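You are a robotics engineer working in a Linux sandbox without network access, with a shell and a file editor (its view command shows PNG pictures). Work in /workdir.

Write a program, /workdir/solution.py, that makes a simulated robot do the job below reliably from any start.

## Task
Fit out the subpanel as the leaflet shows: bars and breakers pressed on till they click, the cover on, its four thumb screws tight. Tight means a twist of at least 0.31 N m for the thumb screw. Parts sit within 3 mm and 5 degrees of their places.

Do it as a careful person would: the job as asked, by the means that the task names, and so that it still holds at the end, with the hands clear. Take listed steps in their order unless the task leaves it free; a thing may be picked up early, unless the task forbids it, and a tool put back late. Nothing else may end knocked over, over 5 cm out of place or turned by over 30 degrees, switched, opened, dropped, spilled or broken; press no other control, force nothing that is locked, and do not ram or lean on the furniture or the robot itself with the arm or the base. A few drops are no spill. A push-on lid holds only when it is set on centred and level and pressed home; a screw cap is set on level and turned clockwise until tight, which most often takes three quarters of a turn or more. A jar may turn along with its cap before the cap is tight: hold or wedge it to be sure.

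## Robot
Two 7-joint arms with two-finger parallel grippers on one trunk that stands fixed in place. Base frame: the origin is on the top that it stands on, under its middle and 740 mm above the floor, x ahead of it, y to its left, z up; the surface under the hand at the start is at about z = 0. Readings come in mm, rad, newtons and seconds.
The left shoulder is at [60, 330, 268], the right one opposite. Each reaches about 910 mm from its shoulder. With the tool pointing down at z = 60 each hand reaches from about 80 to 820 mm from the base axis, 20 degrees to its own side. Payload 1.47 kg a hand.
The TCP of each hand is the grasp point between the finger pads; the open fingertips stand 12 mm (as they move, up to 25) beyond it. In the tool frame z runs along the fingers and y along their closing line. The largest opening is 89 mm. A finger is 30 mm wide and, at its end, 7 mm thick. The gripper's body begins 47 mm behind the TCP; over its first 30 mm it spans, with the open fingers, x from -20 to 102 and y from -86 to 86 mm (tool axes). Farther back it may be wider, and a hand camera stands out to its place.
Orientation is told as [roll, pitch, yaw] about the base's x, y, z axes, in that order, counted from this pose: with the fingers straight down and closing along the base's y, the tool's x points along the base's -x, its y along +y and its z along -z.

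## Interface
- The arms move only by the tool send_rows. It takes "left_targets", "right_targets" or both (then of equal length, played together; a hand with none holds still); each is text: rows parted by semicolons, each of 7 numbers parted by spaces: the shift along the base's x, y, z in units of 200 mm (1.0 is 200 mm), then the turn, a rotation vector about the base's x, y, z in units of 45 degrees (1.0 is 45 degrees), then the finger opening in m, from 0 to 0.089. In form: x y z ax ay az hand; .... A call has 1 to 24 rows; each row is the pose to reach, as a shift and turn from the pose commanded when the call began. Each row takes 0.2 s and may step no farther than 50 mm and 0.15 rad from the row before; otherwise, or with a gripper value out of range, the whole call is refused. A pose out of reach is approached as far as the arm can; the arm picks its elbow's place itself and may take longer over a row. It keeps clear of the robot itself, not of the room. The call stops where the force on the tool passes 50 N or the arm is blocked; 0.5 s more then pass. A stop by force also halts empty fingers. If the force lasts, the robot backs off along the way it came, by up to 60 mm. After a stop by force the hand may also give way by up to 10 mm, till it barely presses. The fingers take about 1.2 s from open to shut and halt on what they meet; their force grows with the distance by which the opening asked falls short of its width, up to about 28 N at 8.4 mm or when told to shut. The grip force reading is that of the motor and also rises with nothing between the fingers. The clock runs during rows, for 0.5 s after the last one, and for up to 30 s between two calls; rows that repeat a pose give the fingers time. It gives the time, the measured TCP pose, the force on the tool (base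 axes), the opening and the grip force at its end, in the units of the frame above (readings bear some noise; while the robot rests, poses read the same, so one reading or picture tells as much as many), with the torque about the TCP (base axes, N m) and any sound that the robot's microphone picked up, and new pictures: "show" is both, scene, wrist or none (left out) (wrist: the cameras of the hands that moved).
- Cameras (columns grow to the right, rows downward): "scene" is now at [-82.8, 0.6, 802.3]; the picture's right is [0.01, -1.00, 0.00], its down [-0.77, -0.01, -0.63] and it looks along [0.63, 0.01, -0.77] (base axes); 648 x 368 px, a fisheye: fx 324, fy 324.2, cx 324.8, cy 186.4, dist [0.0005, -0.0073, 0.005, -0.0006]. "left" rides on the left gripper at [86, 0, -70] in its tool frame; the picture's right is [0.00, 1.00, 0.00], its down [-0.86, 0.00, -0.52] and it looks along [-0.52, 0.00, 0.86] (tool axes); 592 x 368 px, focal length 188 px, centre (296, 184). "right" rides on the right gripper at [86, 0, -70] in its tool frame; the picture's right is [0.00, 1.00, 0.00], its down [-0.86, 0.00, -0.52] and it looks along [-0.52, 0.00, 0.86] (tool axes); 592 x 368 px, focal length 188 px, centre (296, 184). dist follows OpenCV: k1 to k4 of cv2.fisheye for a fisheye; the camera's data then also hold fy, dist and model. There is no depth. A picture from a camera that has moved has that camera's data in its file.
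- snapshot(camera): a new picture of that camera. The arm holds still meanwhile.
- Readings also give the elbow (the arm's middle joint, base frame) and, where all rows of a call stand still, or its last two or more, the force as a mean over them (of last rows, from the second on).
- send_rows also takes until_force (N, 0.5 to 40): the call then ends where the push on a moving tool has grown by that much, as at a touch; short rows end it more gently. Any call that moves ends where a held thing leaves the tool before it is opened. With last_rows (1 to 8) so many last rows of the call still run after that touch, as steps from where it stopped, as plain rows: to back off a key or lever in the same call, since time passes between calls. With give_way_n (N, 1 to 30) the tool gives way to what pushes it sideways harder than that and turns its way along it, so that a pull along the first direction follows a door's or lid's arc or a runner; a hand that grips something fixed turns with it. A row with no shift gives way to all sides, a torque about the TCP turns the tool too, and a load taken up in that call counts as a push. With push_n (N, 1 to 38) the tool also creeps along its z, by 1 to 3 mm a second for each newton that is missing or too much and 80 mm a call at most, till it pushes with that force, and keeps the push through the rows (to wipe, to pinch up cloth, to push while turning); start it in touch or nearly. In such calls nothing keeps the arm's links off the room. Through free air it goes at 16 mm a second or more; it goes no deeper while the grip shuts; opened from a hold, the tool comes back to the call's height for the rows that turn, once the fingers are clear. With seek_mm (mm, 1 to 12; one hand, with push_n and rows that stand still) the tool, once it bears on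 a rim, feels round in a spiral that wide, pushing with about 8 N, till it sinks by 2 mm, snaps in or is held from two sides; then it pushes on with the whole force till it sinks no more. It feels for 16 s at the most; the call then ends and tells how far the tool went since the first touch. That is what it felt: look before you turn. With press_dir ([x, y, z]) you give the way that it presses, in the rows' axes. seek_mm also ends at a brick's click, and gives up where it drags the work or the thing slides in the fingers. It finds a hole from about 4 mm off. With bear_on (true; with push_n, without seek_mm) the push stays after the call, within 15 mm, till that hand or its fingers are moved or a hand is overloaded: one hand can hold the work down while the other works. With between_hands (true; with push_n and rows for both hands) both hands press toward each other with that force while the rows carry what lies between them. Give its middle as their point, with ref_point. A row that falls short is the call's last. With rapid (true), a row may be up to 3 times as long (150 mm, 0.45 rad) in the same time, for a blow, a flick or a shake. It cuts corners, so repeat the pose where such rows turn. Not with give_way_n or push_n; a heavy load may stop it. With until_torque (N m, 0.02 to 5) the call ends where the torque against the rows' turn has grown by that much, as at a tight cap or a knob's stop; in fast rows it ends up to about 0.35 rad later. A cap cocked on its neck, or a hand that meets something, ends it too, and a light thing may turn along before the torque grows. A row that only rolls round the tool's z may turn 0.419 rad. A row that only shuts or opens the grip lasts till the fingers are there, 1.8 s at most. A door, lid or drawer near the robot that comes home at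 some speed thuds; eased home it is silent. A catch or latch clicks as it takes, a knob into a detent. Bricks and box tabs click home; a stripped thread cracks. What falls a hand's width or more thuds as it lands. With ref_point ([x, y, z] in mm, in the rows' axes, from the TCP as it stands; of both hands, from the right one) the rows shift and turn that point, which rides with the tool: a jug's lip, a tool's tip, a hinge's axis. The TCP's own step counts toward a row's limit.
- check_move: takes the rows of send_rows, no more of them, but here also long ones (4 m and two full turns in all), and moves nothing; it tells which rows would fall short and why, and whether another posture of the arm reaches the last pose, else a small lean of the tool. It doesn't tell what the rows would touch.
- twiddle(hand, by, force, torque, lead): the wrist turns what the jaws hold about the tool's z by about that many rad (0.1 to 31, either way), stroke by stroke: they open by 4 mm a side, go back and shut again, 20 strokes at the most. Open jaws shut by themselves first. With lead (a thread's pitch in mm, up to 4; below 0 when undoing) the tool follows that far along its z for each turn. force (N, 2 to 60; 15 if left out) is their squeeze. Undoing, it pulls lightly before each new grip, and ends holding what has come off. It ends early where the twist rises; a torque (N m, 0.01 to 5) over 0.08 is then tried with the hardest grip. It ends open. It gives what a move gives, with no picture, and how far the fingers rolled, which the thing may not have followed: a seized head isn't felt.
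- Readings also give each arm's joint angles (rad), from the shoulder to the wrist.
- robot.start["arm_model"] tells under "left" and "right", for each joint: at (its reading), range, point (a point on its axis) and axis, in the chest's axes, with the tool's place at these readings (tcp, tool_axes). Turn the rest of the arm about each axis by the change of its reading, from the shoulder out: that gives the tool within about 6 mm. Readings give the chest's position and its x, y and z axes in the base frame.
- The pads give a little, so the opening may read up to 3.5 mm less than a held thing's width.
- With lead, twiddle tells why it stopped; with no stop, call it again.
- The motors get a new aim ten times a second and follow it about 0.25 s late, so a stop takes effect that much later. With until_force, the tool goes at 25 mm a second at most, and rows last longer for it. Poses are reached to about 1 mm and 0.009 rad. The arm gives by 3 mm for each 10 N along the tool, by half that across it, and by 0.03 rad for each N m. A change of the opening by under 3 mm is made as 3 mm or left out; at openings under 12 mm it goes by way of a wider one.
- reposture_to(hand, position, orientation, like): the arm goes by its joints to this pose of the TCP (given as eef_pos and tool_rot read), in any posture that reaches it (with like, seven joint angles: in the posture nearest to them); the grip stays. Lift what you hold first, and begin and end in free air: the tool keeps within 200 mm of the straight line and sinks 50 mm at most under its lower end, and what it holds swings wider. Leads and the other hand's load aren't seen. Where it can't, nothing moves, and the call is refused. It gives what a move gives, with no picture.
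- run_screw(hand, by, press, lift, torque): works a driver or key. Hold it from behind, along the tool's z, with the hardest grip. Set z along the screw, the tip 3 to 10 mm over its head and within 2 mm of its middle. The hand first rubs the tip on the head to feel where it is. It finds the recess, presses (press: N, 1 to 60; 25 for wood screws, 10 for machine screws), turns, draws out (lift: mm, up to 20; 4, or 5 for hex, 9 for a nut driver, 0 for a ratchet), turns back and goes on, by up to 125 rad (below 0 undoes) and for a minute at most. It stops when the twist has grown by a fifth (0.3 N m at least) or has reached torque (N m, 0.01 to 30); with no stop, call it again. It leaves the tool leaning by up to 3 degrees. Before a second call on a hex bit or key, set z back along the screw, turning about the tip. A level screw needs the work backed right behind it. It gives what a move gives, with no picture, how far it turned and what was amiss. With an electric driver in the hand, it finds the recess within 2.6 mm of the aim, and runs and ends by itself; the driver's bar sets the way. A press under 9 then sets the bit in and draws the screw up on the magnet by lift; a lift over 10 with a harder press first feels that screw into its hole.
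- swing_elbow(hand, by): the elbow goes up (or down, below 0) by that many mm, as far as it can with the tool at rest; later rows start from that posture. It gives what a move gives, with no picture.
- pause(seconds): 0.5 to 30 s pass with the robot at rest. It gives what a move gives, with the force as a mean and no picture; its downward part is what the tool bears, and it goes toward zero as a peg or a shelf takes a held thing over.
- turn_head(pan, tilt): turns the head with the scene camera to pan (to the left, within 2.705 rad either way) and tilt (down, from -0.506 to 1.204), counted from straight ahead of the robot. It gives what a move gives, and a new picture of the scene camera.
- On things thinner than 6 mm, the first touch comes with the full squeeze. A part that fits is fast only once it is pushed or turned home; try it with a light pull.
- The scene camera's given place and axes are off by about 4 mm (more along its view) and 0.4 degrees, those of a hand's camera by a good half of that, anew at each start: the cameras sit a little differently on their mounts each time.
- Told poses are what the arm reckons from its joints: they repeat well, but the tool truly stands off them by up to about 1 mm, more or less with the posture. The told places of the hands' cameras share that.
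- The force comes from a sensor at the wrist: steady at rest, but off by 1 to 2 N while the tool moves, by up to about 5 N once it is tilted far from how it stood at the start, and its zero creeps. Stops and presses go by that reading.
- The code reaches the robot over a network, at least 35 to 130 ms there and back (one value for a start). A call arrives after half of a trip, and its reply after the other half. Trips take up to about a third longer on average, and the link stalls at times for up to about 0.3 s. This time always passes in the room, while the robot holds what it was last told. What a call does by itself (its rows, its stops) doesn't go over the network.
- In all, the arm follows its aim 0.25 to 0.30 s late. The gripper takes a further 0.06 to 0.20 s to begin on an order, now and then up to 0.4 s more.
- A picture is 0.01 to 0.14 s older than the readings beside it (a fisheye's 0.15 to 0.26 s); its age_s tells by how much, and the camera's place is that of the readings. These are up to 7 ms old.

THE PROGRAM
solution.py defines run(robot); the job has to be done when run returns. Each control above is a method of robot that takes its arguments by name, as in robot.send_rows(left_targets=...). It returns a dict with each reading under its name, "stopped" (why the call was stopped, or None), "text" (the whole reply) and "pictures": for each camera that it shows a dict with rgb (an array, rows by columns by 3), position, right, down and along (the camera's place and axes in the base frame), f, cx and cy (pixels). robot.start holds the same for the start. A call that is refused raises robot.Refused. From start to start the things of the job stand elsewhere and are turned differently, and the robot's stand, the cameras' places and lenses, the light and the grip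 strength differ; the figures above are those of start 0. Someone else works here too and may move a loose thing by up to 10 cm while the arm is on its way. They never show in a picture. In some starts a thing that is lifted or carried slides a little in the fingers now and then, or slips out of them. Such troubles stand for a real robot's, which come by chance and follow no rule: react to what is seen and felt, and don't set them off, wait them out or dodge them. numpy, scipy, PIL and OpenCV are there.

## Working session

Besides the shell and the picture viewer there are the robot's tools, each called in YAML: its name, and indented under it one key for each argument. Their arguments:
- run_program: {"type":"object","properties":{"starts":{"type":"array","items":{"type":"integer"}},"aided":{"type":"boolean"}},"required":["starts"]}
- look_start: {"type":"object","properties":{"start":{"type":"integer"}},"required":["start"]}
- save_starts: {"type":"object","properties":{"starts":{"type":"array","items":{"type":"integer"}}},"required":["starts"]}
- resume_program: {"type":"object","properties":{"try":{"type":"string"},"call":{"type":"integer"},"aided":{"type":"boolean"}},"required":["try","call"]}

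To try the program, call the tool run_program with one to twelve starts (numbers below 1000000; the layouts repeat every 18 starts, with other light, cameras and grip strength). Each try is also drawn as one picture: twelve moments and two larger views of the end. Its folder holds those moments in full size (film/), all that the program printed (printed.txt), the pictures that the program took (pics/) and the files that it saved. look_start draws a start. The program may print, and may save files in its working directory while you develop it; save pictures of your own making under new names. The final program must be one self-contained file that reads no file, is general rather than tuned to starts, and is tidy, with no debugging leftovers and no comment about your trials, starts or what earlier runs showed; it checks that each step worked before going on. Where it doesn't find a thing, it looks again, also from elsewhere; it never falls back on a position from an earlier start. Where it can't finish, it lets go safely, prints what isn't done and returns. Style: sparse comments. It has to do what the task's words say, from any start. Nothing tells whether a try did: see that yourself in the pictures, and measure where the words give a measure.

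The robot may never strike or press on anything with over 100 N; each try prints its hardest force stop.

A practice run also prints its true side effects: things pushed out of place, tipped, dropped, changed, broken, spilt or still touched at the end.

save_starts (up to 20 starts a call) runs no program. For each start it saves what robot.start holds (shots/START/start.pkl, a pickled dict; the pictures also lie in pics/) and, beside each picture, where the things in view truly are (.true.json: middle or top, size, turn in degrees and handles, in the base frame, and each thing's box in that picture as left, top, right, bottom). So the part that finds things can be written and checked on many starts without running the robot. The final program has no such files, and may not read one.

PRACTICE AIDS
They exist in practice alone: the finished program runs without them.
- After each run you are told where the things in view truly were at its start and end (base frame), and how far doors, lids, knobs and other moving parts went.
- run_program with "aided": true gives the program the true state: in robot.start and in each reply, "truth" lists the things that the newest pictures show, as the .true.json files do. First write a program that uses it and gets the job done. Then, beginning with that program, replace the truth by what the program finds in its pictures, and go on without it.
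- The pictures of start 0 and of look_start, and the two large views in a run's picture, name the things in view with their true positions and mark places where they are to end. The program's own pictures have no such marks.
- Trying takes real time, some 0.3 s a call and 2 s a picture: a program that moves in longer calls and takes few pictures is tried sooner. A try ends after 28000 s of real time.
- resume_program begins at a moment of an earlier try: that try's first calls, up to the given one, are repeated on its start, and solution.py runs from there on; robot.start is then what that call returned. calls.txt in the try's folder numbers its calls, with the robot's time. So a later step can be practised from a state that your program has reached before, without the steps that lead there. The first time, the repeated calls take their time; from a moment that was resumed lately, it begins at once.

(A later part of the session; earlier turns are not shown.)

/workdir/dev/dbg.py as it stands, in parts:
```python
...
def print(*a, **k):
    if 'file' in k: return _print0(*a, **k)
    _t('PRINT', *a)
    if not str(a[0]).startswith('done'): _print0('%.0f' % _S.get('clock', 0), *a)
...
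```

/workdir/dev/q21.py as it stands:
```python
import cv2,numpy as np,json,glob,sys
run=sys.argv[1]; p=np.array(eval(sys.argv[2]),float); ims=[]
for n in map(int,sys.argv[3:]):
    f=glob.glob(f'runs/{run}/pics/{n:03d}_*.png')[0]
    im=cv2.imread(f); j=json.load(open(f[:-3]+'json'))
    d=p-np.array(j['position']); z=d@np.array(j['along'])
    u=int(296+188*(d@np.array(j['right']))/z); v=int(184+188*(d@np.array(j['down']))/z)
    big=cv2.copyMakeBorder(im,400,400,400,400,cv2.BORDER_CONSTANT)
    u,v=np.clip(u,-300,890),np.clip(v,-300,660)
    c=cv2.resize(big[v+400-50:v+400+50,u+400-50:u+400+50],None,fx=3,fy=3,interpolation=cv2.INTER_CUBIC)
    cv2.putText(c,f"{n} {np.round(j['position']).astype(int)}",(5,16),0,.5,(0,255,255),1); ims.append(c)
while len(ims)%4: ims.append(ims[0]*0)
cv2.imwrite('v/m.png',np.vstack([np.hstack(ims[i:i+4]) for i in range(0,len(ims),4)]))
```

run_program:
  starts: [1024,1025,1026,1027,1028,1029,1030,1031,1036,1037,1042,1046]
  aided: false

```text
start 1024: the program ran to its end; ended at 2225 s after 857 calls; force stops 0; side effects: none; picture: runs/046_start1024/film.png
truly, at the start (base frame, mm): dead front cover middle [501.0, -557.0, 37.0], turned -108.0 degrees; double breaker middle [424.0, 292.0, 51.0], turned 87.0 degrees; plug-on breaker middle [529.0, 91.0, 51.0], turned 87.0 degrees; plug-on breaker middle [540.0, 306.0, 51.0], turned 87.0 degrees; plug-on breaker middle [414.0, 96.0, 51.0], turned 87.0 degrees; plug-on breaker middle [532.0, 144.0, 51.0], turned 87.0 degrees; plug-on breaker middle [418.0, 159.0, 51.0], turned 87.0 degrees; plug-on breaker middle [537.0, 252.0, 51.0], turned 87.0 degrees; plug-on breaker middle [535.0, 198.0, 51.0], turned 87.0 degrees; plug-on breaker middle [421.0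, 222.0, 51.0], turned 87.0 degrees; neutral bar middle [704.0, 185.0, 6.0], turned 93.0 degrees; ground bar middle [652.0, 60.0, 23.0], turned -95.0 degrees; thumb screw middle [615.0, 104.0, 21.0], turned 87.0 degrees; thumb screw middle [618.0, 164.0, 21.0], turned 87.0 degrees; thumb screw middle [621.0, 224.0, 21.0], turned 87.0 degrees; thumb screw middle [624.0, 372.0, 12.0], turned -15.0 degrees
truly, at the end (base frame, mm): dead front cover middle [497.0, -118.0, 74.0], turned -90.0 degrees; double breaker middle [497.0, -220.0, 47.0], turned 90.0 degrees; plug-on breaker middle [496.0, -182.0, 47.0], turned 90.0 degrees; plug-on breaker middle [496.0, -157.0, 47.0], turned 90.0 degrees; plug-on breaker middle [496.0, -131.0, 47.0], turned 90.0 degrees; plug-on breaker middle [496.0, -106.0, 47.0], turned 90.0 degrees; plug-on breaker middle [496.0, -80.0, 47.0], turned 90.0 degrees; plug-on breaker middle [496.0, -4.0, 47.0], turned 90.0 degrees; plug-on breaker middle [496.0, -30.0, 47.0], turned 90.0 degrees; plug-on breaker middle [496.0, -55.0, 47.0], turned 90.0 degrees; thumb screw middle [580.0, -266.0, 62.0], turned -70.0 degrees; thumb screw middle [414.0, -267.0, 62.0], turned -11.0 degrees; thumb screw middle [579.0, 30.0, 62.0], turned -73.0 degrees; thumb screw middle [413.0, 29.0, 62.0], turned 176.0 degrees; cover rest middle [505.0, -458.0, 10.0], turned 106.0 degrees; breaker board middle [514.0, 199.0, 9.0], turned 89.0 degrees
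done: finding the box and the parts
silver: reposture_to was refused: it found no way there; nothing moved; trying again
silver: reposture_to was refused: it found no way there; nothing moved; trying again
done: silver bar
done: copper bar
done: white breaker in slot 7
done: white breaker in slot 4
done: green breaker in slot 1
done: red breaker in slot 3
done: red breaker in slot 5
done: red breaker in slot 9
done: blue breaker in slot 6
done: blue breaker in slot 8
done: blue breaker in slot 10
done: cover
done: thumb screw 1
done: thumb screw 2
done: thumb screw 3
done: thumb screw 4
done: all breakers latched

start 1025: the program ran to its end; ended at 1851 s after 722 calls; force stops 0; side effects: none; picture: runs/046_start1025/film.png
truly, at the start (base frame, mm): dead front cover middle [396.0, -487.0, 38.0], turned 36.0 degrees; double breaker middle [402.0, 344.0, 51.0], turned 88.0 degrees; plug-on breaker middle [511.0, 145.0, 51.0], turned 88.0 degrees; plug-on breaker middle [517.0, 361.0, 51.0], turned 88.0 degrees; plug-on breaker middle [396.0, 148.0, 51.0], turned 88.0 degrees; plug-on breaker middle [513.0, 199.0, 51.0], turned 88.0 degrees; plug-on breaker middle [398.0, 211.0, 51.0], turned 88.0 degrees; plug-on breaker middle [516.0, 307.0, 51.0], turned 88.0 degrees; plug-on breaker middle [514.0, 253.0, 51.0], turned 88.0 degrees; plug-on breaker middle [400.0, 274.0, 51.0], turned 88.0 degrees; neutral bar middle [684.0, 349.0, 20.0], turned 55.0 degrees; ground bar middle [649.0, 185.0, 24.0], turned 88.0 degrees; thumb screw middle [597.0, 160.0, 21.0], turned 88.0 degrees; thumb screw middle [598.0, 220.0, 21.0], turned 88.0 degrees; thumb screw middle [600.0, 280.0, 21.0], turned 88.0 degrees; thumb screw middle [613.0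, 441.0, 14.0], turned -101.0 degrees
truly, at the end (base frame, mm): dead front cover middle [499.0, -70.0, 74.0], turned 90.0 degrees; double breaker middle [498.0, -171.0, 47.0], turned 90.0 degrees; plug-on breaker middle [498.0, -133.0, 47.0], turned 90.0 degrees; plug-on breaker middle [498.0, -108.0, 47.0], turned 90.0 degrees; plug-on breaker middle [498.0, -82.0, 47.0], turned 90.0 degrees; plug-on breaker middle [498.0, -57.0, 47.0], turned 90.0 degrees; plug-on breaker middle [498.0, -32.0, 47.0], turned 90.0 degrees; plug-on breaker middle [498.0, 45.0, 47.0], turned 90.0 degrees; plug-on breaker middle [498.0, 19.0, 47.0], turned 90.0 degrees; plug-on breaker middle [498.0, -6.0, 47.0], turned 90.0 degrees; thumb screw middle [581.0, -218.0, 62.0], turned -68.0 degrees; thumb screw middle [415.0, -218.0, 62.0], turned -86.0 degrees; thumb screw middle [581.0, 78.0, 62.0], turned 89.0 degrees; thumb screw middle [415.0, 78.0, 62.0], turned 31.0 degrees; cover rest middle [453.0, -403.0, 10.0], turned 83.0 degrees; breaker board middle [509.0, 253.0, 9.0], turned 88.0 degrees
done: finding the box and the parts
done: silver bar
done: copper bar
done: white breaker in slot 7
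done: white breaker in slot 4
done: green breaker in slot 1
done: red breaker in slot 3
done: red breaker in slot 5
done: red breaker in slot 9
done: blue breaker in slot 6
done: blue breaker in slot 8
done: blue breaker in slot 10
cover: it slipped out of the fingers; trying again
done: cover
done: thumb screw 1
done: thumb screw 2
done: thumb screw 3
done: thumb screw 4
done: all breakers latched

start 1026: the program ran to its end; ended at 1902 s after 713 calls; force stops 0; side effects: none; picture: runs/046_start1026/film.png
truly, at the start (base frame, mm): dead front cover middle [501.0, -486.0, 38.0], turned -6.0 degrees; double breaker middle [401.0, 296.0, 51.0], turned 90.0 degrees; plug-on breaker middle [517.0, 101.0, 51.0], turned 90.0 degrees; plug-on breaker middle [516.0, 317.0, 51.0], turned 90.0 degrees; plug-on breaker middle [402.0, 100.0, 51.0], turned 90.0 degrees; plug-on breaker middle [516.0, 155.0, 51.0], turned 90.0 degrees; plug-on breaker middle [401.0, 163.0, 51.0], turned 90.0 degrees; plug-on breaker middle [516.0, 263.0, 51.0], turned 90.0 degrees; plug-on breaker middle [516.0, 209.0, 51.0], turned 90.0 degrees; plug-on breaker middle [401.0, 226.0, 51.0], turned 90.0 degrees; neutral bar middle [678.0, 320.0, 23.0], turned 43.0 degrees; ground bar middle [653.0, 145.0, 24.0], turned 90.0 degrees; thumb screw middle [602.0, 119.0, 21.0], turned 90.0 degrees; thumb screw middle [668.0, 63.0, 14.0], turned -50.0 degrees; thumb screw middle [601.0, 239.0, 21.0], turned 90.0 degrees; thumb screw middle [687.0, 238.0, 9.0], turned 52.0 degrees
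truly, at the end (base frame, mm): dead front cover middle [500.0, -119.0, 74.0], turned -90.0 degrees; double breaker middle [500.0, -221.0, 47.0], turned 90.0 degrees; plug-on breaker middle [499.0, -183.0, 47.0], turned 90.0 degrees; plug-on breaker middle [499.0, -157.0, 47.0], turned 90.0 degrees; plug-on breaker middle [499.0, -132.0, 47.0], turned 90.0 degrees; plug-on breaker middle [499.0, -106.0, 47.0], turned 90.0 degrees; plug-on breaker middle [499.0, -81.0, 47.0], turned 90.0 degrees; plug-on breaker middle [499.0, -5.0, 47.0], turned 90.0 degrees; plug-on breaker middle [499.0, -30.0, 47.0], turned 90.0 degrees; plug-on breaker middle [499.0, -56.0, 47.0], turned 90.0 degrees; thumb screw middle [417.0, -267.0, 62.0], turned 179.0 degrees; thumb screw middle [583.0, -267.0, 62.0], turned 148.0 degrees; thumb screw middle [582.0, 29.0, 62.0], turned -101.0 degrees; thumb screw middle [416.0, 29.0, 62.0], turned 77.0 degrees; cover rest middle [476.0, -441.0, 10.0], turned 86.0 degrees; breaker board middle [511.0, 209.0, 9.0], turned 90.0 degrees
done: finding the box and the parts
done: silver bar
done: copper bar
done: white breaker in slot 7
done: white breaker in slot 4
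done: green breaker in slot 1
done: red breaker in slot 3
done: red breaker in slot 5
done: red breaker in slot 9
done: blue breaker in slot 6
done: blue breaker in slot 8
done: blue breaker in slot 10
done: cover
done: thumb screw 1
done: thumb screw 2
done: thumb screw 3
done: thumb screw 4
done: all breakers latched

start 1027: the program ran to its end; ended at 1915 s after 726 calls; force stops 0; side effects: none; picture: runs/046_start1027/film.png
truly, at the start (base frame, mm): dead front cover middle [412.0, -548.0, 37.0], turned -66.0 degrees; double breaker middle [404.0, 284.0, 51.0], turned 93.0 degrees; plug-on breaker middle [529.0, 94.0, 51.0], turned 93.0 degrees; plug-on breaker middle [518.0, 309.0, 51.0], turned 93.0 degrees; plug-on breaker middle [414.0, 88.0, 51.0], turned 93.0 degrees; plug-on breaker middle [526.0, 148.0, 51.0], turned 93.0 degrees; plug-on breaker middle [411.0, 151.0, 51.0], turned 93.0 degrees; plug-on breaker middle [521.0, 256.0, 51.0], turned 93.0 degrees; plug-on breaker middle [523.0, 202.0, 51.0], turned 93.0 degrees; plug-on breaker middle [408.0, 214.0, 51.0], turned 93.0 degrees; neutral bar middle [650.0, 313.0, 24.0], turned -70.0 degrees; ground bar middle [673.0, 131.0, 24.0], turned 63.0 degrees; thumb screw middle [613.0, 116.0, 21.0], turned 93.0 degrees; thumb screw middle [595.0, 403.0, 14.0], turned -77.0 degrees; thumb screw middle [607.0, 236.0, 21.0], turned 93.0 degrees; thumb screw middle [604.0, 296.0, 21.0], turned 93.0 degrees
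truly, at the end (base frame, mm): dead front cover middle [498.0, -120.0, 74.0], turned -89.0 degrees; double breaker middle [498.0, -221.0, 47.0], turned 90.0 degrees; plug-on breaker middle [498.0, -183.0, 47.0], turned 90.0 degrees; plug-on breaker middle [498.0, -158.0, 47.0], turned 90.0 degrees; plug-on breaker middle [497.0, -133.0, 47.0], turned 90.0 degrees; plug-on breaker middle [497.0, -107.0, 47.0], turned 90.0 degrees; plug-on breaker middle [497.0, -82.0, 47.0], turned 90.0 degrees; plug-on breaker middle [497.0, -6.0, 47.0], turned 90.0 degrees; plug-on breaker middle [497.0, -31.0, 47.0], turned 90.0 degrees; plug-on breaker middle [497.0, -56.0, 47.0], turned 90.0 degrees; thumb screw middle [581.0, -267.0, 62.0], turned -75.0 degrees; thumb screw middle [414.0, 28.0, 62.0], turned -1.0 degrees; thumb screw middle [415.0, -268.0, 62.0], turned -82.0 degrees; thumb screw middle [580.0, 29.0, 62.0], turned -68.0 degrees; cover rest middle [419.0, -452.0, 10.0], turned 85.0 degrees; breaker board middle [518.0, 201.0, 9.0], turned 93.0 degrees
done: finding the box and the parts
done: silver bar
done: copper bar
done: white breaker in slot 7
done: white breaker in slot 4
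done: green breaker in slot 1
done: red breaker in slot 3
done: red breaker in slot 5
done: red breaker in slot 9
done: blue breaker in slot 6
done: blue breaker in slot 8
done: blue breaker in slot 10
done: cover
done: thumb screw 1
done: thumb screw 2
done: thumb screw 3
done: thumb screw 4
done: all breakers latched

start 1028: the program ran to its end; ended at 2028 s after 788 calls; force stops 0; side effects: none; picture: runs/046_start1028/film.png
truly, at the start (base frame, mm): dead front cover middle [465.0, -549.0, 38.0], turned -137.0 degrees; double breaker middle [403.0, 281.0, 51.0], turned 97.0 degrees; plug-on breaker middle [540.0, 100.0, 51.0], turned 97.0 degrees; plug-on breaker middle [515.0, 315.0, 51.0], turned 97.0 degrees; plug-on breaker middle [426.0, 87.0, 51.0], turned 97.0 degrees; plug-on breaker middle [534.0, 154.0, 51.0], turned 97.0 degrees; plug-on breaker middle [419.0, 149.0, 51.0], turned 97.0 degrees; plug-on breaker middle [521.0, 261.0, 51.0], turned 97.0 degrees; plug-on breaker middle [528.0, 208.0, 51.0], turned 97.0 degrees; plug-on breaker middle [411.0, 212.0, 51.0], turned 97.0 degrees; neutral bar middle [700.0, 361.0, 6.0], turned 122.0 degrees; ground bar middle [695.0, 91.0, 20.0], turned -33.0 degrees; thumb screw middle [623.0, 128.0, 21.0], turned 97.0 degrees; thumb screw middle [632.0, 29.0, 14.0], turned 176.0 degrees; thumb screw middle [608.0, 247.0, 21.0], turned 97.0 degrees; thumb screw middle [601.0, 307.0, 21.0], turned 97.0 degrees
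truly, at the end (base frame, mm): dead front cover middle [497.0, -121.0, 74.0], turned -90.0 degrees; double breaker middle [497.0, -221.0, 47.0], turned 90.0 degrees; plug-on breaker middle [497.0, -132.0, 47.0], turned 90.0 degrees; plug-on breaker middle [497.0, -158.0, 47.0], turned 90.0 degrees; plug-on breaker middle [497.0, -183.0, 47.0], turned 90.0 degrees; plug-on breaker middle [497.0, -107.0, 47.0], turned 90.0 degrees; plug-on breaker middle [497.0, -81.0, 47.0], turned 90.0 degrees; plug-on breaker middle [497.0, -5.0, 47.0], turned 90.0 degrees; plug-on breaker middle [497.0, -31.0, 47.0], turned 90.0 degrees; plug-on breaker middle [497.0, -56.0, 47.0], turned 90.0 degrees; thumb screw middle [580.0, -267.0, 62.0], turned -68.0 degrees; thumb screw middle [414.0, -268.0, 62.0], turned 118.0 degrees; thumb screw middle [580.0, 29.0, 62.0], turned 98.0 degrees; thumb screw middle [414.0, 28.0, 62.0], turned -83.0 degrees; cover rest middle [456.0, -470.0, 10.0], turned 102.0 degrees; breaker board middle [523.0, 207.0, 9.0], turned 97.0 degrees
done: finding the box and the parts
done: silver bar
done: copper bar
done: white breaker in slot 7
done: white breaker in slot 4
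done: green breaker in slot 1
done: red breaker in slot 3
done: red breaker in slot 5
done: red breaker in slot 9
done: blue breaker in slot 6
done: blue breaker in slot 8
done: blue breaker in slot 10
done: cover
done: thumb screw 1
done: thumb screw 2
done: thumb screw 3
done: thumb screw 4
done: all breakers latched

start 1029: the program ran to its end; ended at 1772 s after 673 calls; force stops 0; side effects: none; picture: runs/046_start1029/film.png
truly, at the start (base frame, mm): dead front cover middle [483.0, -446.0, 38.0], turned 32.0 degrees; double breaker middle [406.0, 381.0, 51.0], turned 92.0 degrees; plug-on breaker middle [528.0, 189.0, 51.0], turned 92.0 degrees; plug-on breaker middle [521.0, 405.0, 51.0], turned 92.0 degrees; plug-on breaker middle [413.0, 185.0, 51.0], turned 92.0 degrees; plug-on breaker middle [526.0, 243.0, 51.0], turned 92.0 degrees; plug-on breaker middle [411.0, 248.0, 51.0], turned 92.0 degrees; plug-on breaker middle [522.0, 351.0, 51.0], turned 92.0 degrees; plug-on breaker middle [524.0, 297.0, 51.0], turned 92.0 degrees; plug-on breaker middle [409.0, 311.0, 51.0], turned 92.0 degrees; neutral bar middle [676.0, 424.0, 24.0], turned -105.0 degrees; ground bar middle [673.0, 198.0, 24.0], turned 127.0 degrees; thumb screw middle [612.0, 210.0, 21.0], turned 92.0 degrees; thumb screw middle [610.0, 270.0, 21.0], turned 92.0 degrees; thumb screw middle [608.0, 330.0, 21.0], turned 92.0 degrees; thumb screw middle [595.0, 447.0, 14.0], turned 113.0 degrees
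truly, at the end (base frame, mm): dead front cover middle [497.0, -18.0, 74.0], turned 90.0 degrees; double breaker middle [497.0, -121.0, 47.0], turned 90.0 degrees; plug-on breaker middle [497.0, -83.0, 47.0], turned 90.0 degrees; plug-on breaker middle [497.0, -58.0, 47.0], turned 90.0 degrees; plug-on breaker middle [497.0, -32.0, 47.0], turned 90.0 degrees; plug-on breaker middle [497.0, -7.0, 47.0], turned 90.0 degrees; plug-on breaker middle [497.0, 19.0, 47.0], turned 90.0 degrees; plug-on breaker middle [498.0, 95.0, 47.0], turned 90.0 degrees; plug-on breaker middle [498.0, 69.0, 47.0], turned 90.0 degrees; plug-on breaker middle [497.0, 44.0, 47.0], turned 90.0 degrees; thumb screw middle [579.0, -168.0, 62.0], turned -79.0 degrees; thumb screw middle [413.0, -167.0, 62.0], turned -84.0 degrees; thumb screw middle [581.0, 128.0, 62.0], turned -71.0 degrees; thumb screw middle [415.0, 129.0, 62.0], turned 104.0 degrees; cover rest middle [483.0, -362.0, 10.0], turned 88.0 degrees; breaker board middle [519.0, 297.0, 9.0], turned 92.0 degrees
done: finding the box and the parts
done: silver bar
done: copper bar
done: white breaker in slot 7
done: white breaker in slot 4
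done: green breaker in slot 1
done: red breaker in slot 3
done: red breaker in slot 5
done: red breaker in slot 9
done: blue breaker in slot 6
done: blue breaker in slot 8
done: blue breaker in slot 10
done: cover
done: thumb screw 1
done: thumb screw 2
done: thumb screw 3
done: thumb screw 4
done: all breakers latched

start 1030: the program ran to its end; ended at 1895 s after 718 calls; force stops 0; side effects: none; picture: runs/046_start1030/film.png
truly, at the start (base frame, mm): dead front cover middle [465.0, -386.0, 38.0], turned -175.0 degrees; double breaker middle [403.0, 393.0, 51.0], turned 90.0 degrees; plug-on breaker middle [518.0, 197.0, 51.0], turned 90.0 degrees; plug-on breaker middle [518.0, 413.0, 51.0], turned 90.0 degrees; plug-on breaker middle [403.0, 197.0, 51.0], turned 90.0 degrees; plug-on breaker middle [518.0, 251.0, 51.0], turned 90.0 degrees; plug-on breaker middle [403.0, 260.0, 51.0], turned 90.0 degrees; plug-on breaker middle [518.0, 359.0, 51.0], turned 90.0 degrees; plug-on breaker middle [518.0, 305.0, 51.0], turned 90.0 degrees; plug-on breaker middle [403.0, 323.0, 51.0], turned 90.0 degrees; neutral bar middle [654.0, 430.0, 24.0], turned -102.0 degrees; ground bar middle [655.0, 241.0, 24.0], turned 90.0 degrees; thumb screw middle [598.0, 159.0, 12.0], turned 180.0 degrees; thumb screw middle [603.0, 275.0, 21.0], turned 90.0 degrees; thumb screw middle [689.0, 313.0, 14.0], turned -11.0 degrees; thumb screw middle [603.0, 395.0, 21.0], turned 90.0 degrees
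truly, at the end (base frame, mm): dead front cover middle [497.0, -20.0, 74.0], turned -90.0 degrees; double breaker middle [498.0, -122.0, 47.0], turned 90.0 degrees; plug-on breaker middle [498.0, -83.0, 47.0], turned 90.0 degrees; plug-on breaker middle [498.0, -58.0, 47.0], turned 90.0 degrees; plug-on breaker middle [497.0, -33.0, 47.0], turned 90.0 degrees; plug-on breaker middle [497.0, -7.0, 47.0], turned 90.0 degrees; plug-on breaker middle [497.0, 18.0, 47.0], turned 90.0 degrees; plug-on breaker middle [497.0, 94.0, 47.0], turned 90.0 degrees; plug-on breaker middle [497.0, 69.0, 47.0], turned 90.0 degrees; plug-on breaker middle [497.0, 44.0, 47.0], turned 90.0 degrees; thumb screw middle [581.0, -168.0, 62.0], turned 88.0 degrees; thumb screw middle [415.0, -168.0, 62.0], turned -82.0 degrees; thumb screw middle [580.0, 128.0, 62.0], turned -25.0 degrees; thumb screw middle [414.0, 128.0, 62.0], turned -83.0 degrees; cover rest middle [485.0, -338.0, 10.0], turned 97.0 degrees; breaker board middle [513.0, 305.0, 9.0], turned 90.0 degrees
done: finding the box and the parts
done: silver bar
copper: it is not where it was; trying again
done: copper bar
done: white breaker in slot 7
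done: white breaker in slot 4
done: green breaker in slot 1
done: red breaker in slot 3
done: red breaker in slot 5
done: red breaker in slot 9
done: blue breaker in slot 6
done: blue breaker in slot 8
done: blue breaker in slot 10
done: cover
done: thumb screw 1
done: thumb screw 2
done: thumb screw 3
done: thumb screw 4
done: all breakers latched

start 1031: the program ran to its end; ended at 2232 s after 817 calls; force stops 0; side effects: none; picture: runs/046_start1031/film.png
truly, at the start (base frame, mm): dead front cover middle [509.0, -512.0, 38.0], turned 118.0 degrees; double breaker middle [403.0, 293.0, 51.0], turned 90.0 degrees; plug-on breaker middle [518.0, 97.0, 51.0], turned 90.0 degrees; plug-on breaker middle [518.0, 313.0, 51.0], turned 90.0 degrees; plug-on breaker middle [403.0, 97.0, 51.0], turned 90.0 degrees; plug-on breaker middle [518.0, 151.0, 51.0], turned 90.0 degrees; plug-on breaker middle [403.0, 160.0, 51.0], turned 90.0 degrees; plug-on breaker middle [518.0, 259.0, 51.0], turned 90.0 degrees; plug-on breaker middle [518.0, 205.0, 51.0], turned 90.0 degrees; plug-on breaker middle [403.0, 223.0, 51.0], turned 90.0 degrees; neutral bar middle [655.0, 269.0, 24.0], turned 90.0 degrees; ground bar middle [674.0, 161.0, 24.0], turned -57.0 degrees; thumb screw middle [603.0, 115.0, 21.0], turned 90.0 degrees; thumb screw middle [603.0, 235.0, 21.0], turned 90.0 degrees; thumb screw middle [603.0, 391.0, 14.0], turned -54.0 degrees; subpanel leaflet middle [183.0, 0.0, 133.0], turned 88.0 degrees
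truly, at the end (base frame, mm): dead front cover middle [497.0, -120.0, 74.0], turned 90.0 degrees; double breaker middle [497.0, -222.0, 47.0], turned 90.0 degrees; plug-on breaker middle [497.0, -184.0, 47.0], turned 90.0 degrees; plug-on breaker middle [497.0, -158.0, 47.0], turned 90.0 degrees; plug-on breaker middle [497.0, -133.0, 47.0], turned 90.0 degrees; plug-on breaker middle [497.0, -107.0, 47.0], turned 90.0 degrees; plug-on breaker middle [498.0, -82.0, 47.0], turned 90.0 degrees; plug-on breaker middle [498.0, -6.0, 47.0], turned 90.0 degrees; plug-on breaker middle [498.0, -31.0, 47.0], turned 90.0 degrees; plug-on breaker middle [498.0, -57.0, 47.0], turned 90.0 degrees; thumb screw middle [414.0, -268.0, 62.0], turned -8.0 degrees; thumb screw middle [580.0, -268.0, 62.0], turned 109.0 degrees; thumb screw middle [581.0, 28.0, 62.0], turned -114.0 degrees; thumb screw middle [415.0, 28.0, 62.0], turned 10.0 degrees; cover rest middle [503.0, -436.0, 10.0], turned 87.0 degrees; breaker board middle [513.0, 205.0, 9.0], turned 90.0 degrees
done: finding the box and the parts
done: silver bar
done: copper bar
done: white breaker in slot 7
done: white breaker in slot 4
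done: green breaker in slot 1
done: red breaker in slot 3
done: red breaker in slot 5
done: red breaker in slot 9
done: blue breaker in slot 6
done: blue breaker in slot 8
done: blue breaker in slot 10
done: cover
done: thumb screw 1
done: thumb screw 2
done: thumb screw 3
done: thumb screw 4
done: all breakers latched

start 1036: the program ran to its end; ended at 1945 s after 740 calls; force stops 0; side effects: none; picture: runs/046_start1036/film.png
truly, at the start (base frame, mm): dead front cover middle [546.0, -510.0, 34.0], turned 103.0 degrees; double breaker middle [403.0, 293.0, 51.0], turned 90.0 degrees; plug-on breaker middle [518.0, 97.0, 51.0], turned 90.0 degrees; plug-on breaker middle [518.0, 313.0, 51.0], turned 90.0 degrees; plug-on breaker middle [403.0, 97.0, 51.0], turned 90.0 degrees; plug-on breaker middle [518.0, 151.0, 51.0], turned 90.0 degrees; plug-on breaker middle [403.0, 160.0, 51.0], turned 90.0 degrees; plug-on breaker middle [518.0, 259.0, 51.0], turned 90.0 degrees; plug-on breaker middle [518.0, 205.0, 51.0], turned 90.0 degrees; plug-on breaker middle [403.0, 223.0, 51.0], turned 90.0 degrees; neutral bar middle [655.0, 269.0, 24.0], turned 90.0 degrees; ground bar middle [688.0, 118.0, 6.0], turned -92.0 degrees; thumb screw middle [601.0, 374.0, 14.0], turned -165.0 degrees; thumb screw middle [603.0, 175.0, 21.0], turned 90.0 degrees; thumb screw middle [603.0, 235.0, 21.0], turned 90.0 degrees; thumb screw middle [603.0, 295.0, 21.0], turned 90.0 degrees
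truly, at the end (base frame, mm): dead front cover middle [498.0, -120.0, 74.0], turned 90.0 degrees; double breaker middle [498.0, -221.0, 47.0], turned 90.0 degrees; plug-on breaker middle [498.0, -183.0, 47.0], turned 90.0 degrees; plug-on breaker middle [498.0, -158.0, 47.0], turned 90.0 degrees; plug-on breaker middle [497.0, -132.0, 47.0], turned 90.0 degrees; plug-on breaker middle [497.0, -107.0, 47.0], turned 90.0 degrees; plug-on breaker middle [497.0, -82.0, 47.0], turned 90.0 degrees; plug-on breaker middle [497.0, -5.0, 47.0], turned 90.0 degrees; plug-on breaker middle [497.0, -31.0, 47.0], turned 90.0 degrees; plug-on breaker middle [497.0, -56.0, 47.0], turned 90.0 degrees; thumb screw middle [414.0, 28.0, 62.0], turned 134.0 degrees; thumb screw middle [581.0, -268.0, 62.0], turned -67.0 degrees; thumb screw middle [415.0, -268.0, 62.0], turned -86.0 degrees; thumb screw middle [580.0, 28.0, 62.0], turned -68.0 degrees; cover rest middle [506.0, -447.0, 10.0], turned 101.0 degrees; breaker board middle [495.0, 206.0, 9.0], turned 90.0 degrees
done: finding the box and the parts
done: silver bar
done: copper bar
done: white breaker in slot 7
done: white breaker in slot 4
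done: green breaker in slot 1
done: red breaker in slot 3
done: red breaker in slot 5
done: red breaker in slot 9
done: blue breaker in slot 6
done: blue breaker in slot 8
done: blue breaker in slot 10
done: cover
done: thumb screw 1
done: thumb screw 2
done: thumb screw 3
done: thumb screw 4
done: all breakers latched

start 1037: the program ran to its end; ended at 1846 s after 715 calls; force stops 0; side effects: none; picture: runs/046_start1037/film.png
truly, at the start (base frame, mm): dead front cover middle [424.0, -394.0, 38.0], turned -171.0 degrees; double breaker middle [403.0, 393.0, 51.0], turned 90.0 degrees; plug-on breaker middle [518.0, 197.0, 51.0], turned 90.0 degrees; plug-on breaker middle [518.0, 413.0, 51.0], turned 90.0 degrees; plug-on breaker middle [403.0, 197.0, 51.0], turned 90.0 degrees; plug-on breaker middle [518.0, 251.0, 51.0], turned 90.0 degrees; plug-on breaker middle [403.0, 260.0, 51.0], turned 90.0 degrees; plug-on breaker middle [518.0, 359.0, 51.0], turned 90.0 degrees; plug-on breaker middle [518.0, 305.0, 51.0], turned 90.0 degrees; plug-on breaker middle [403.0, 323.0, 51.0], turned 90.0 degrees; neutral bar middle [655.0, 369.0, 24.0], turned 90.0 degrees; ground bar middle [655.0, 241.0, 24.0], turned 90.0 degrees; thumb screw middle [617.0, 143.0, 14.0], turned 165.0 degrees; thumb screw middle [587.0, 446.0, 9.0], turned 108.0 degrees; thumb screw middle [603.0, 396.0, 21.0], turned -20.0 degrees; thumb screw middle [690.0, 418.0, 14.0], turned -5.0 degrees
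truly, at the end (base frame, mm): dead front cover middle [499.0, -20.0, 74.0], turned -90.0 degrees; double breaker middle [498.0, -122.0, 47.0], turned 90.0 degrees; plug-on breaker middle [498.0, -84.0, 47.0], turned 90.0 degrees; plug-on breaker middle [498.0, -58.0, 47.0], turned 90.0 degrees; plug-on breaker middle [498.0, -33.0, 47.0], turned 90.0 degrees; plug-on breaker middle [498.0, -7.0, 47.0], turned 90.0 degrees; plug-on breaker middle [498.0, 18.0, 47.0], turned 90.0 degrees; plug-on breaker middle [498.0, 94.0, 47.0], turned 90.0 degrees; plug-on breaker middle [498.0, 69.0, 47.0], turned 90.0 degrees; plug-on breaker middle [498.0, 43.0, 47.0], turned 90.0 degrees; thumb screw middle [581.0, -168.0, 62.0], turned -90.0 degrees; thumb screw middle [415.0, 128.0, 62.0], turned 131.0 degrees; thumb screw middle [415.0, -168.0, 62.0], turned 101.0 degrees; thumb screw middle [581.0, 128.0, 62.0], turned -92.0 degrees; cover rest middle [446.0, -356.0, 10.0], turned 84.0 degrees; breaker board middle [513.0, 305.0, 9.0], turned 90.0 degrees
done: finding the box and the parts
done: silver bar
done: copper bar
done: white breaker in slot 7
done: white breaker in slot 4
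done: green breaker in slot 1
done: red breaker in slot 3
done: red breaker in slot 5
done: red breaker in slot 9
done: blue breaker in slot 6
blue: it slipped out of the fingers; trying again
done: blue breaker in slot 8
done: blue breaker in slot 10
done: cover
done: thumb screw 1
done: thumb screw 2
done: thumb screw 3
done: thumb screw 4
done: all breakers latched

start 1042: the program ran to its end; ended at 2055 s after 854 calls; force stops 0; side effects: none; picture: runs/046_start1042/film.png
truly, at the start (base frame, mm): dead front cover middle [501.0, -557.0, 37.0], turned -108.0 degrees; double breaker middle [424.0, 292.0, 51.0], turned 87.0 degrees; plug-on breaker middle [529.0, 91.0, 51.0], turned 87.0 degrees; plug-on breaker middle [540.0, 306.0, 51.0], turned 87.0 degrees; plug-on breaker middle [414.0, 96.0, 51.0], turned 87.0 degrees; plug-on breaker middle [532.0, 144.0, 51.0], turned 87.0 degrees; plug-on breaker middle [418.0, 159.0, 51.0], turned 87.0 degrees; plug-on breaker middle [537.0, 252.0, 51.0], turned 87.0 degrees; plug-on breaker middle [535.0, 198.0, 51.0], turned 87.0 degrees; plug-on breaker middle [421.0, 222.0, 51.0], turned 87.0 degrees; neutral bar middle [704.0, 185.0, 6.0], turned 93.0 degrees; ground bar middle [652.0, 60.0, 23.0], turned -95.0 degrees; thumb screw middle [615.0, 104.0, 21.0], turned 87.0 degrees; thumb screw middle [618.0, 164.0, 21.0], turned 87.0 degrees; thumb screw middle [621.0, 224.0, 21.0], turned 87.0 degrees; thumb screw middle [624.0, 372.0, 12.0], turned -15.0 degrees
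truly, at the end (base frame, mm): dead front cover middle [500.0, -154.0, 74.0], turned -90.0 degrees; double breaker middle [499.0, -255.0, 47.0], turned 90.0 degrees; plug-on breaker middle [499.0, -217.0, 47.0], turned 90.0 degrees; plug-on breaker middle [499.0, -192.0, 47.0], turned 90.0 degrees; plug-on breaker middle [499.0, -166.0, 47.0], turned 90.0 degrees; plug-on breaker middle [499.0, -141.0, 47.0], turned 90.0 degrees; plug-on breaker middle [499.0, -115.0, 47.0], turned 90.0 degrees; plug-on breaker middle [500.0, -39.0, 47.0], turned 90.0 degrees; plug-on breaker middle [499.0, -65.0, 47.0], turned 90.0 degrees; plug-on breaker middle [499.0, -90.0, 47.0], turned 90.0 degrees; thumb screw middle [581.0, -302.0, 62.0], turned -73.0 degrees; thumb screw middle [415.0, -301.0, 62.0], turned -23.0 degrees; thumb screw middle [610.0, -14.0, 9.0], turned 176.0 degrees; cover rest middle [505.0, -458.0, 10.0], turned 106.0 degrees; breaker board middle [515.0, 199.0, 9.0], turned 89.0 degrees; subpanel box middle [499.0, -154.0, 28.0], turned 90.0 degrees
done: finding the box and the parts
done: silver bar
copper: it slipped out of the fingers; trying again
done: copper bar
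white: it slipped out of the fingers; trying again
done: white breaker in slot 7
done: white breaker in slot 4
done: green breaker in slot 1
done: red breaker in slot 3
done: red breaker in slot 5
done: red breaker in slot 9
done: blue breaker in slot 6
done: blue breaker in slot 8
done: blue breaker in slot 10
done: cover
done: thumb screw 1
done: thumb screw 2
screw: it slipped out of the fingers; trying again
screw: there is no room to grasp it; trying again
screw: there is no room to grasp it; trying again
screw: there is no room to grasp it; trying again
screw: there is no room to grasp it; trying again
screw: there is no room to grasp it; trying again
screw: there is no room to grasp it; trying again
screw: there is no room to grasp it; trying again
screw: there is no room to grasp it; trying again
screw: there is no room to grasp it; trying again
screw: there is no room to grasp it; trying again
screw: there is no room to grasp it; trying again
screw: there is no room to grasp it; trying again
screw: there is no room to grasp it; trying again
screw: there is no room to grasp it; trying again
screw: there is no room to grasp it; trying again
thumb screw 3: it could not be fitted
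not done: thumb screw 3, thumb screw 4, all breakers latched

start 1046: the program ran to its end; ended at 2065 s after 814 calls; force stops 0; side effects: none; picture: runs/046_start1046/film.png
truly, at the start (base frame, mm): dead front cover middle [465.0, -549.0, 38.0], turned -137.0 degrees; double breaker middle [403.0, 281.0, 51.0], turned 97.0 degrees; plug-on breaker middle [540.0, 100.0, 51.0], turned 97.0 degrees; plug-on breaker middle [515.0, 315.0, 51.0], turned 97.0 degrees; plug-on breaker middle [426.0, 87.0, 51.0], turned 97.0 degrees; plug-on breaker middle [534.0, 154.0, 51.0], turned 97.0 degrees; plug-on breaker middle [419.0, 149.0, 51.0], turned 97.0 degrees; plug-on breaker middle [521.0, 261.0, 51.0], turned 97.0 degrees; plug-on breaker middle [528.0, 208.0, 51.0], turned 97.0 degrees; plug-on breaker middle [411.0, 212.0, 51.0], turned 97.0 degrees; neutral bar middle [700.0, 361.0, 6.0], turned 122.0 degrees; ground bar middle [695.0, 91.0, 20.0], turned -33.0 degrees; thumb screw middle [623.0, 128.0, 21.0], turned 97.0 degrees; thumb screw middle [632.0, 29.0, 14.0], turned 176.0 degrees; thumb screw middle [608.0, 247.0, 21.0], turned 97.0 degrees; thumb screw middle [601.0, 307.0, 21.0], turned 97.0 degrees
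truly, at the end (base frame, mm): dead front cover middle [499.0, -120.0, 74.0], turned -91.0 degrees; double breaker middle [499.0, -221.0, 47.0], turned 89.0 degrees; plug-on breaker middle [499.0, -133.0, 47.0], turned 89.0 degrees; plug-on breaker middle [499.0, -158.0, 47.0], turned 89.0 degrees; plug-on breaker middle [499.0, -183.0, 47.0], turned 89.0 degrees; plug-on breaker middle [500.0, -107.0, 47.0], turned 90.0 degrees; plug-on breaker middle [500.0, -82.0, 47.0], turned 89.0 degrees; plug-on breaker middle [501.0, -6.0, 47.0], turned 89.0 degrees; plug-on breaker middle [500.0, -31.0, 47.0], turned 89.0 degrees; plug-on breaker middle [500.0, -56.0, 47.0], turned 89.0 degrees; thumb screw middle [581.0, -269.0, 62.0], turned 82.0 degrees; thumb screw middle [415.0, -267.0, 62.0], turned 136.0 degrees; thumb screw middle [584.0, 27.0, 62.0], turned 90.0 degrees; thumb screw middle [418.0, 29.0, 62.0], turned -77.0 degrees; cover rest middle [456.0, -470.0, 10.0], turned 102.0 degrees; breaker board middle [523.0, 207.0, 9.0], turned 97.0 degrees
done: finding the box and the parts
done: silver bar
done: copper bar
done: white breaker in slot 7
done: white breaker in slot 4
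done: green breaker in slot 1
done: red breaker in slot 3
done: red breaker in slot 5
done: red breaker in slot 9
done: blue breaker in slot 6
done: blue breaker in slot 8
done: blue breaker in slot 10
done: cover
done: thumb screw 1
done: thumb screw 2
done: thumb screw 3
done: thumb screw 4
done: all breakers latched
```

```bash
cd /workdir && cp solution.py dev/solution_046.py && cat src/f_plan.py && python3 - <<'EOF'
import glob,os
pics=sorted((int(os.path.basename(f).split('_')[0]) for f in glob.glob('runs/046_start1042/pics/*.png')))
snaps=[l.split() for l in open('runs/046_start1042/calls.txt') if 'snapshot' in l]
pics=[p for p in pics if p>0][-len(snaps):]
print([(p,s[0],s[1]) for p,s in zip(pics,snaps) if 1500<float(s[1])<1700])
os.system('rm v/m.png')
sel=[p for p,s in zip(pics,snaps) if float(s[1])>1500]
os.system(f'python3 dev/q21.py 046_start1042 "(610,-14,9)" '+' '.join(map(str,sel[:12]+sel[-4:]))+' && echo ok')
EOF
```

```text
# ---------------------------------------------------------------- planning grasps

MARGINS = (0.5, 1.5, 3.0, 5.0, 8.0)
CROWDING = np.array([np.inf, 30, 12, 4, 1, 0])
MOST_LEAN, MOST_SLOPE, MOST_DROP = 68, 28, 16.0
AWKWARD = 240


class Relief:
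    """The height of things, seen from above on a millimetre grid."""

    CORNER, SIZE = np.array([100, -1000]), np.array([800, 2000])

    def __init__(self, things):
        self.height = np.zeros(self.SIZE, np.float32)
        self.height += stand_height(self.CORNER[0] + np.arange(self.SIZE[0]))[:, None]
        for shape, T in things:
            for (normals, offsets), hull in zip(shape.solids, shape.hulls):
                cells = self.cells(apply(T, hull))
                window = tuple(slice(c.min(), c.max() + 1) for c in cells)
                xy = np.moveaxis(np.mgrid[window], 0, -1) + self.CORNER
                normals = normals @ T[:3, :3].T
                up = np.where(abs(normals[:, 2]) < 1e-6, 1e-6, normals[:, 2])
                z = (offsets + normals @ T[:3, 3] - xy @ normals[:, :2].T) / up
                top, bottom = z[..., up > 0].min(-1), z[..., up < 0].max(-1)
                self.height[window] = np.maximum(self.height[window], np.where(top > bottom, top, 0))

    def cells(self, points):
        return tuple((points[..., k] - self.CORNER[k] + 0.5).astype(int).clip(0, self.SIZE[k] - 1) for k in (0, 1))

    @cached_property
    def layers(self):
        discs = [cv2.getStructuringElement(cv2.MORPH_ELLIPSE, (2 * int(margin) + 1,) * 2) for margin in MARGINS]
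        return [cv2.dilate(self.height, disc) + margin / 2 for disc, margin in zip(discs, MARGINS)]

    def margins_kept(self, poses, points):
        placed = apply_all(poses, points)
        cells = self.cells(placed)
        return sum((placed[..., 2] > layer[cells]).all(1).astype(int) for layer in self.layers)

    def crowding(self, poses, width, opening):
        """A cost for how near the gripper comes to things on its way straight down to these poses."""
        fingers = self.margins_kept(poses, finger_points(width, opening))
        return np.where(self.margins_kept(poses, body_points(opening)) >= 4, CROWDING[fingers], np.inf)

    def levels(self, point):
        """The heights of the main flat faces around a point."""
        row, column = self.cells(np.asarray(point))
        patch = self.height[max(row - 40, 0):row + 41, max(column - 40, 0):column + 41]
        heights, counts = np.unique(patch.round(1), return_counts=True)
        return [float(heights[k]) for k in np.argsort(-counts)[:3] if counts[k] > 150] or [0.0]

    @cached_property
    def flats(self):
        return sum(cv2.distanceTransform((abs(self.height - level) < 1).astype(np.uint8), cv2.DIST_L2, 3) for level in (0, BOARD_TOP))

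    def room(self, points):
        """How far the surface stays flat and low around each point."""
        return self.flats[self.cells(points)]


class Part:
    def __init__(self, kind, pose, sure=True):
        self.kind, self.shape, self.pose, self.sure = kind, SHAPES[kind], pose, sure
        self.failed, self.doubted = [], False

    @property
    def middle(self):
        return self.shape.middle(self.pose)

    @property
    def turns_needed(self):
        """How many quarter turns in the fingers it takes to stand it upright."""
        tilt = angle(self.pose[:3, 2], Z)
        if tilt < 45:
            return 0
        return 1 if (abs(self.pose[2, 1]) > 0.7 if self.kind in BAR_PLACES else tilt < 135) else 2

    def is_at(self, goal):
        turned = self.kind in COLOURS and angle(self.pose[:3, 0], goal[:3, 0]) > 6
        way = self.pose[:3, 3] - goal[:3, 3]
        return norm(way[:2]) < 2.5 and abs(way[2]) < 4.5 and angle(self.pose[:3, 2], Z) < 10 and not turned

    def pinches(self):
        """Where it can be pinched: point, closing line, width and a cost, in its own frame."""
        if self.kind == "screw":
            level = heading(np.cross(self.pose[2, :3], Z))
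            height, width = (3.5, 5) if self.turns_needed == 2 else (21.5, 25)
            return [((0, 0, height), spin(Z, level + a)[:3, 0], width, 0) for a in range(0, 180, 15)] + [((0, 0, 14.1), Z, 28, 10)]
        if self.kind in BAR_PLACES:
            return [((0, y, 5.8), line, 12, abs(y) / 8) for y in (0, -17, 17, -34, 34) for line in (X, Z)]
        wide = round(2 * self.shape.hulls[2][:, 1].max())
        sides = [((x, 0, z), Y, wide, 6) for x, z in ((0, 50), (0, 26), (-24, 26), (24, 26))]
        upright = [((-14, 0, 27.8), Z, 56, 15), ((-32, 0, 19.9), Z, 40, 18), ((32, 0, 19.9), Z, 40, 18)]
        return [((0, 0, 47), X, 44, 0), ((0, 0, 53), X, 44, 25), ((0, 0, 26), X, 73, 8)] + sides + upright

    def grasps(self):
        """Sets of tool poses in its frame that differ in how deep and how far aside they take it: poses, costs, width."""
        aside, bite = np.array(list(itertools.product((0, -4, 4, -8, 8, -12, 12), (3, 4, 5, 7)))).T
        for point, line, width, cost in self.pinches():
            if abs(90 - angle(self.pose[:3, :3] @ line, Z)) > MOST_SLOPE:
                continue
            offsets = np.array([shift(x, 0, z - tip_reach(width)) for x, z in zip(aside, bite)])
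            for side, turn in itertools.product((1, -1), np.arange(0, 360, 7.5)):
                along = spin(line, turn)[:3, :3] @ (X if line[2] else Z)
                if angle(self.pose[:3, :3] @ along, -Z) < MOST_LEAN:
                    yield axes(point, side * line, along) @ offsets, cost + (aside / 4) ** 2 + 2 * (7 - bite), width

    def rests(self, turns):
        """Its resting attitudes that are this many quarter turns from upright."""
        if self.kind == "screw":
            rolls = range(0, 180, 30) if self.turns_needed == 2 else [heading(self.pose[2, :2]) + 180]
            return [[], [spin(Y, 90) @ spin(Z, -roll) for roll in rolls], [spin(Y, 180)]][turns]
        about_x, about_y = ([spin(axis, a) for a in (90, -90)] for axis in (X, Y))
        return ([[np.eye(4)], about_x, about_y] if self.kind in BAR_PLACES else [[np.eye(4)], about_x + about_y, []])[turns]


class Move(NamedTuple):
    cost: float
    hand: Hand
    grasp: np.ndarray
    width: float
    opening: float
    target: np.ndarray
    release: float


def effort(hand, poses, lift, leaning=1.0):
    """A cost for leaning the tool and stretching the arm, at these poses and `lift` above them."""
    lean, slope = np.arccos(-poses[..., 2, 2].clip(-1, 1)) / DEG, np.arcsin(abs(poses[..., 2, 1]).clip(0, 1)) / DEG
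    cost = np.where((lean < MOST_LEAN) & (slope < MOST_SLOPE), leaning * ((lean / 15) ** 2 + ramp(lean, 2, 6)) + (slope / 8) ** 2, np.inf)
    some = np.isfinite(cost)
    strain = np.maximum(hand.strain(poses[some]), hand.strain(shift(z=lift) @ poses[some]))
    cost[some] += np.where(strain > 1.06, np.inf, np.interp(strain, [0.85, 1, 1.002, 1.06], [0, 6, 150, 250]))
    return cost


def roomiest(relief, poses, width, openings):
    """For each pose, the cost of the best opening, and that opening; `openings` maps extra widths to their own costs."""
    costs = np.array([relief.crowding(poses, width, width + more) + extra for more, extra in openings.items()])
    return costs.min(0), width + np.array(list(openings))[costs.argmin(0)]


def clearance(relief, T, move):
    """How far above a pose the tool has to stop for the fingers to stay off the things beside it."""
    lifts = np.arange(-3, MOST_DROP + 5, 0.5)
    kept = relief.margins_kept(np.array([shift(z=lift) @ T for lift in lifts]), finger_points(move.width, move.release))
    return lifts[(kept >= 2).argmax()] + 0.7


def plan_move(hand, part, targets, extras, here, there, limit):
    """The cheapest grasp, under `limit`, with which this hand takes a part to one of the target poses."""
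    sets = list(part.grasps())
    if not sets or not len(targets):
        return None
    lifts = [CLEAR - apply(T, part.shape.points)[:, 2].min() for T in (part.pose, targets[0])]
    central = np.array([poses[1] for poses, _, _ in sets])
    picking = effort(hand, part.pose @ central, lifts[0])
    picking += 20 * sum(np.exp(-((part.pose @ central - T)[:, :3, :3] ** 2).sum((1, 2)) / 0.4) for T in part.failed) ** 2
    putting = effort(hand, targets @ central[:, None], lifts[1], 2.5 if part.kind == "screw" else 1.2) + extras
    bounds = picking + putting.min(1) + [costs.min() for _, costs, _ in sets]
    own, best = Relief([(part.shape, part.pose)]), None
    for k in np.argsort(bounds):
        if bounds[k] >= limit:
            break
        grasps, costs, width = sets[k]
        picks = part.pose @ grasps
        usual, wide = (np.where(own.margins_kept(picks, np.vstack([finger_points(gap, gap), body_points(width)])) >= 2, 0, np.inf)
                       for gap in (width + 12, min(width + 32, 88)))
        crowding, openings = roomiest(here, picks, width, {12: usual, 6: usual + 6, min(32, 88 - width): wide + 30})
        clear = [not part.shape.holds(apply(grasp, finger_points(width + 2, width + 6)), 0.5).any() for grasp in grasps]
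        costs = np.where(clear, picking[k] + costs + crowding, np.inf)
        for t in np.argsort(putting[k])[:10]:
            some = np.flatnonzero(costs + putting[k, t] < limit)
            if len(some):
                crowding, releases = roomiest(there, targets[t] @ grasps[some], width, {10: 0, 5: 2})
                totals = costs[some] + putting[k, t] + crowding
                g = totals.argmin()
                if totals[g] < limit:
                    limit = totals[g]
                    best = Move(limit, hand, grasps[some[g]], width, openings[some[g]], targets[t], releases[g])
    return best


def pushes(hand, shape, pose, lengths, spread, fixed, relief):
    """Ways to slide a thing over the table, clear of `fixed`, with shut fingertips: cost, first tool pose and travel."""
    points, middle = apply(pose, shape.points), shape.middle(pose)
    low, high = points.min(0), points.max(0)
    core = np.mgrid[tuple(slice(a, b, 3) for a, b in zip(low, high))].reshape(3, -1).T
    core = core[shape.holds(apply(inv(pose), core), -1.5)]
    for length, turn in itertools.product(lengths, (0, 180, 90, 270, 45, 135, 225, 315)[:8 if spread == 1 else 4]):
        way = spin(Z, heading(pose[:3, 1]) + turn)[:3, 0]
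        slides = np.arange(0, length + 6, 5)[:, None] * way
        swept = core + slides[:, None]
        blocked = (fixed.height[fixed.cells(swept)] > np.maximum(core[:, 2], stand_height(swept[..., 0] - 1)) + 1).any()
        if blocked or middle[0] + length * way[0] > max(680, middle[0] + 5):
            continue
        choices = []
        for (yaw, half, asides), height in itertools.product(((0, 15, (0, -3, 3, -5, 5)), (90, 13, (0, -6, 6, -11, 11))), (0.3, 0.5)):
            behind = middle + (dot(points - middle, way).min() - half - 5) * way
            behind[2] = low[2] + height * min(high[2] - low[2], 26)
            for aside, flip, lean in itertools.product(asides, (0, 180), (0, -11, 11, -22, 22)):
                T = frame(behind + spread * aside * np.cross(Z, way)) @ spin(way, lean) @ pointing_down(tip_reach(0) * Z, heading(way) + yaw + flip)
                poses = np.array([frame(slide) @ T for slide in slides[::2]])
                choices.append(((relief.crowding(poses, 0, 0) + effort(hand, poses, CLEAR)).max() + abs(aside) + 8 * height, T))
        cost, T = min(choices, key=lambda choice: choice[0])
        if cost < np.inf:
            yield cost + length / 3, T, length * way
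ok
[(748, '690', '1540.9'), (752, '694', '1549.7'), (754, '696', '1552.3'), (758, '700', '1561.5'), (767, '709', '1578.6'), (769, '711', '1581.2'), (771, '713', '1587.5'), (773, '715', '1593.0'), (775, '717', '1597.9'), (777, '719', '1600.5'), (779, '721', '1604.8'), (781, '723', '1609.8'), (784, '725', '1622.0'), (794, '735', '1643.3'), (796, '737', '1645.3'), (798, '739', '1647.6'), (800, '741', '1650.2'), (802, '743', '1656.4'), (804, '745', '1659.5'), (806, '747', '1677.9'), (808, '749', '1680.2'), (810, '751', '1682.8')]
```

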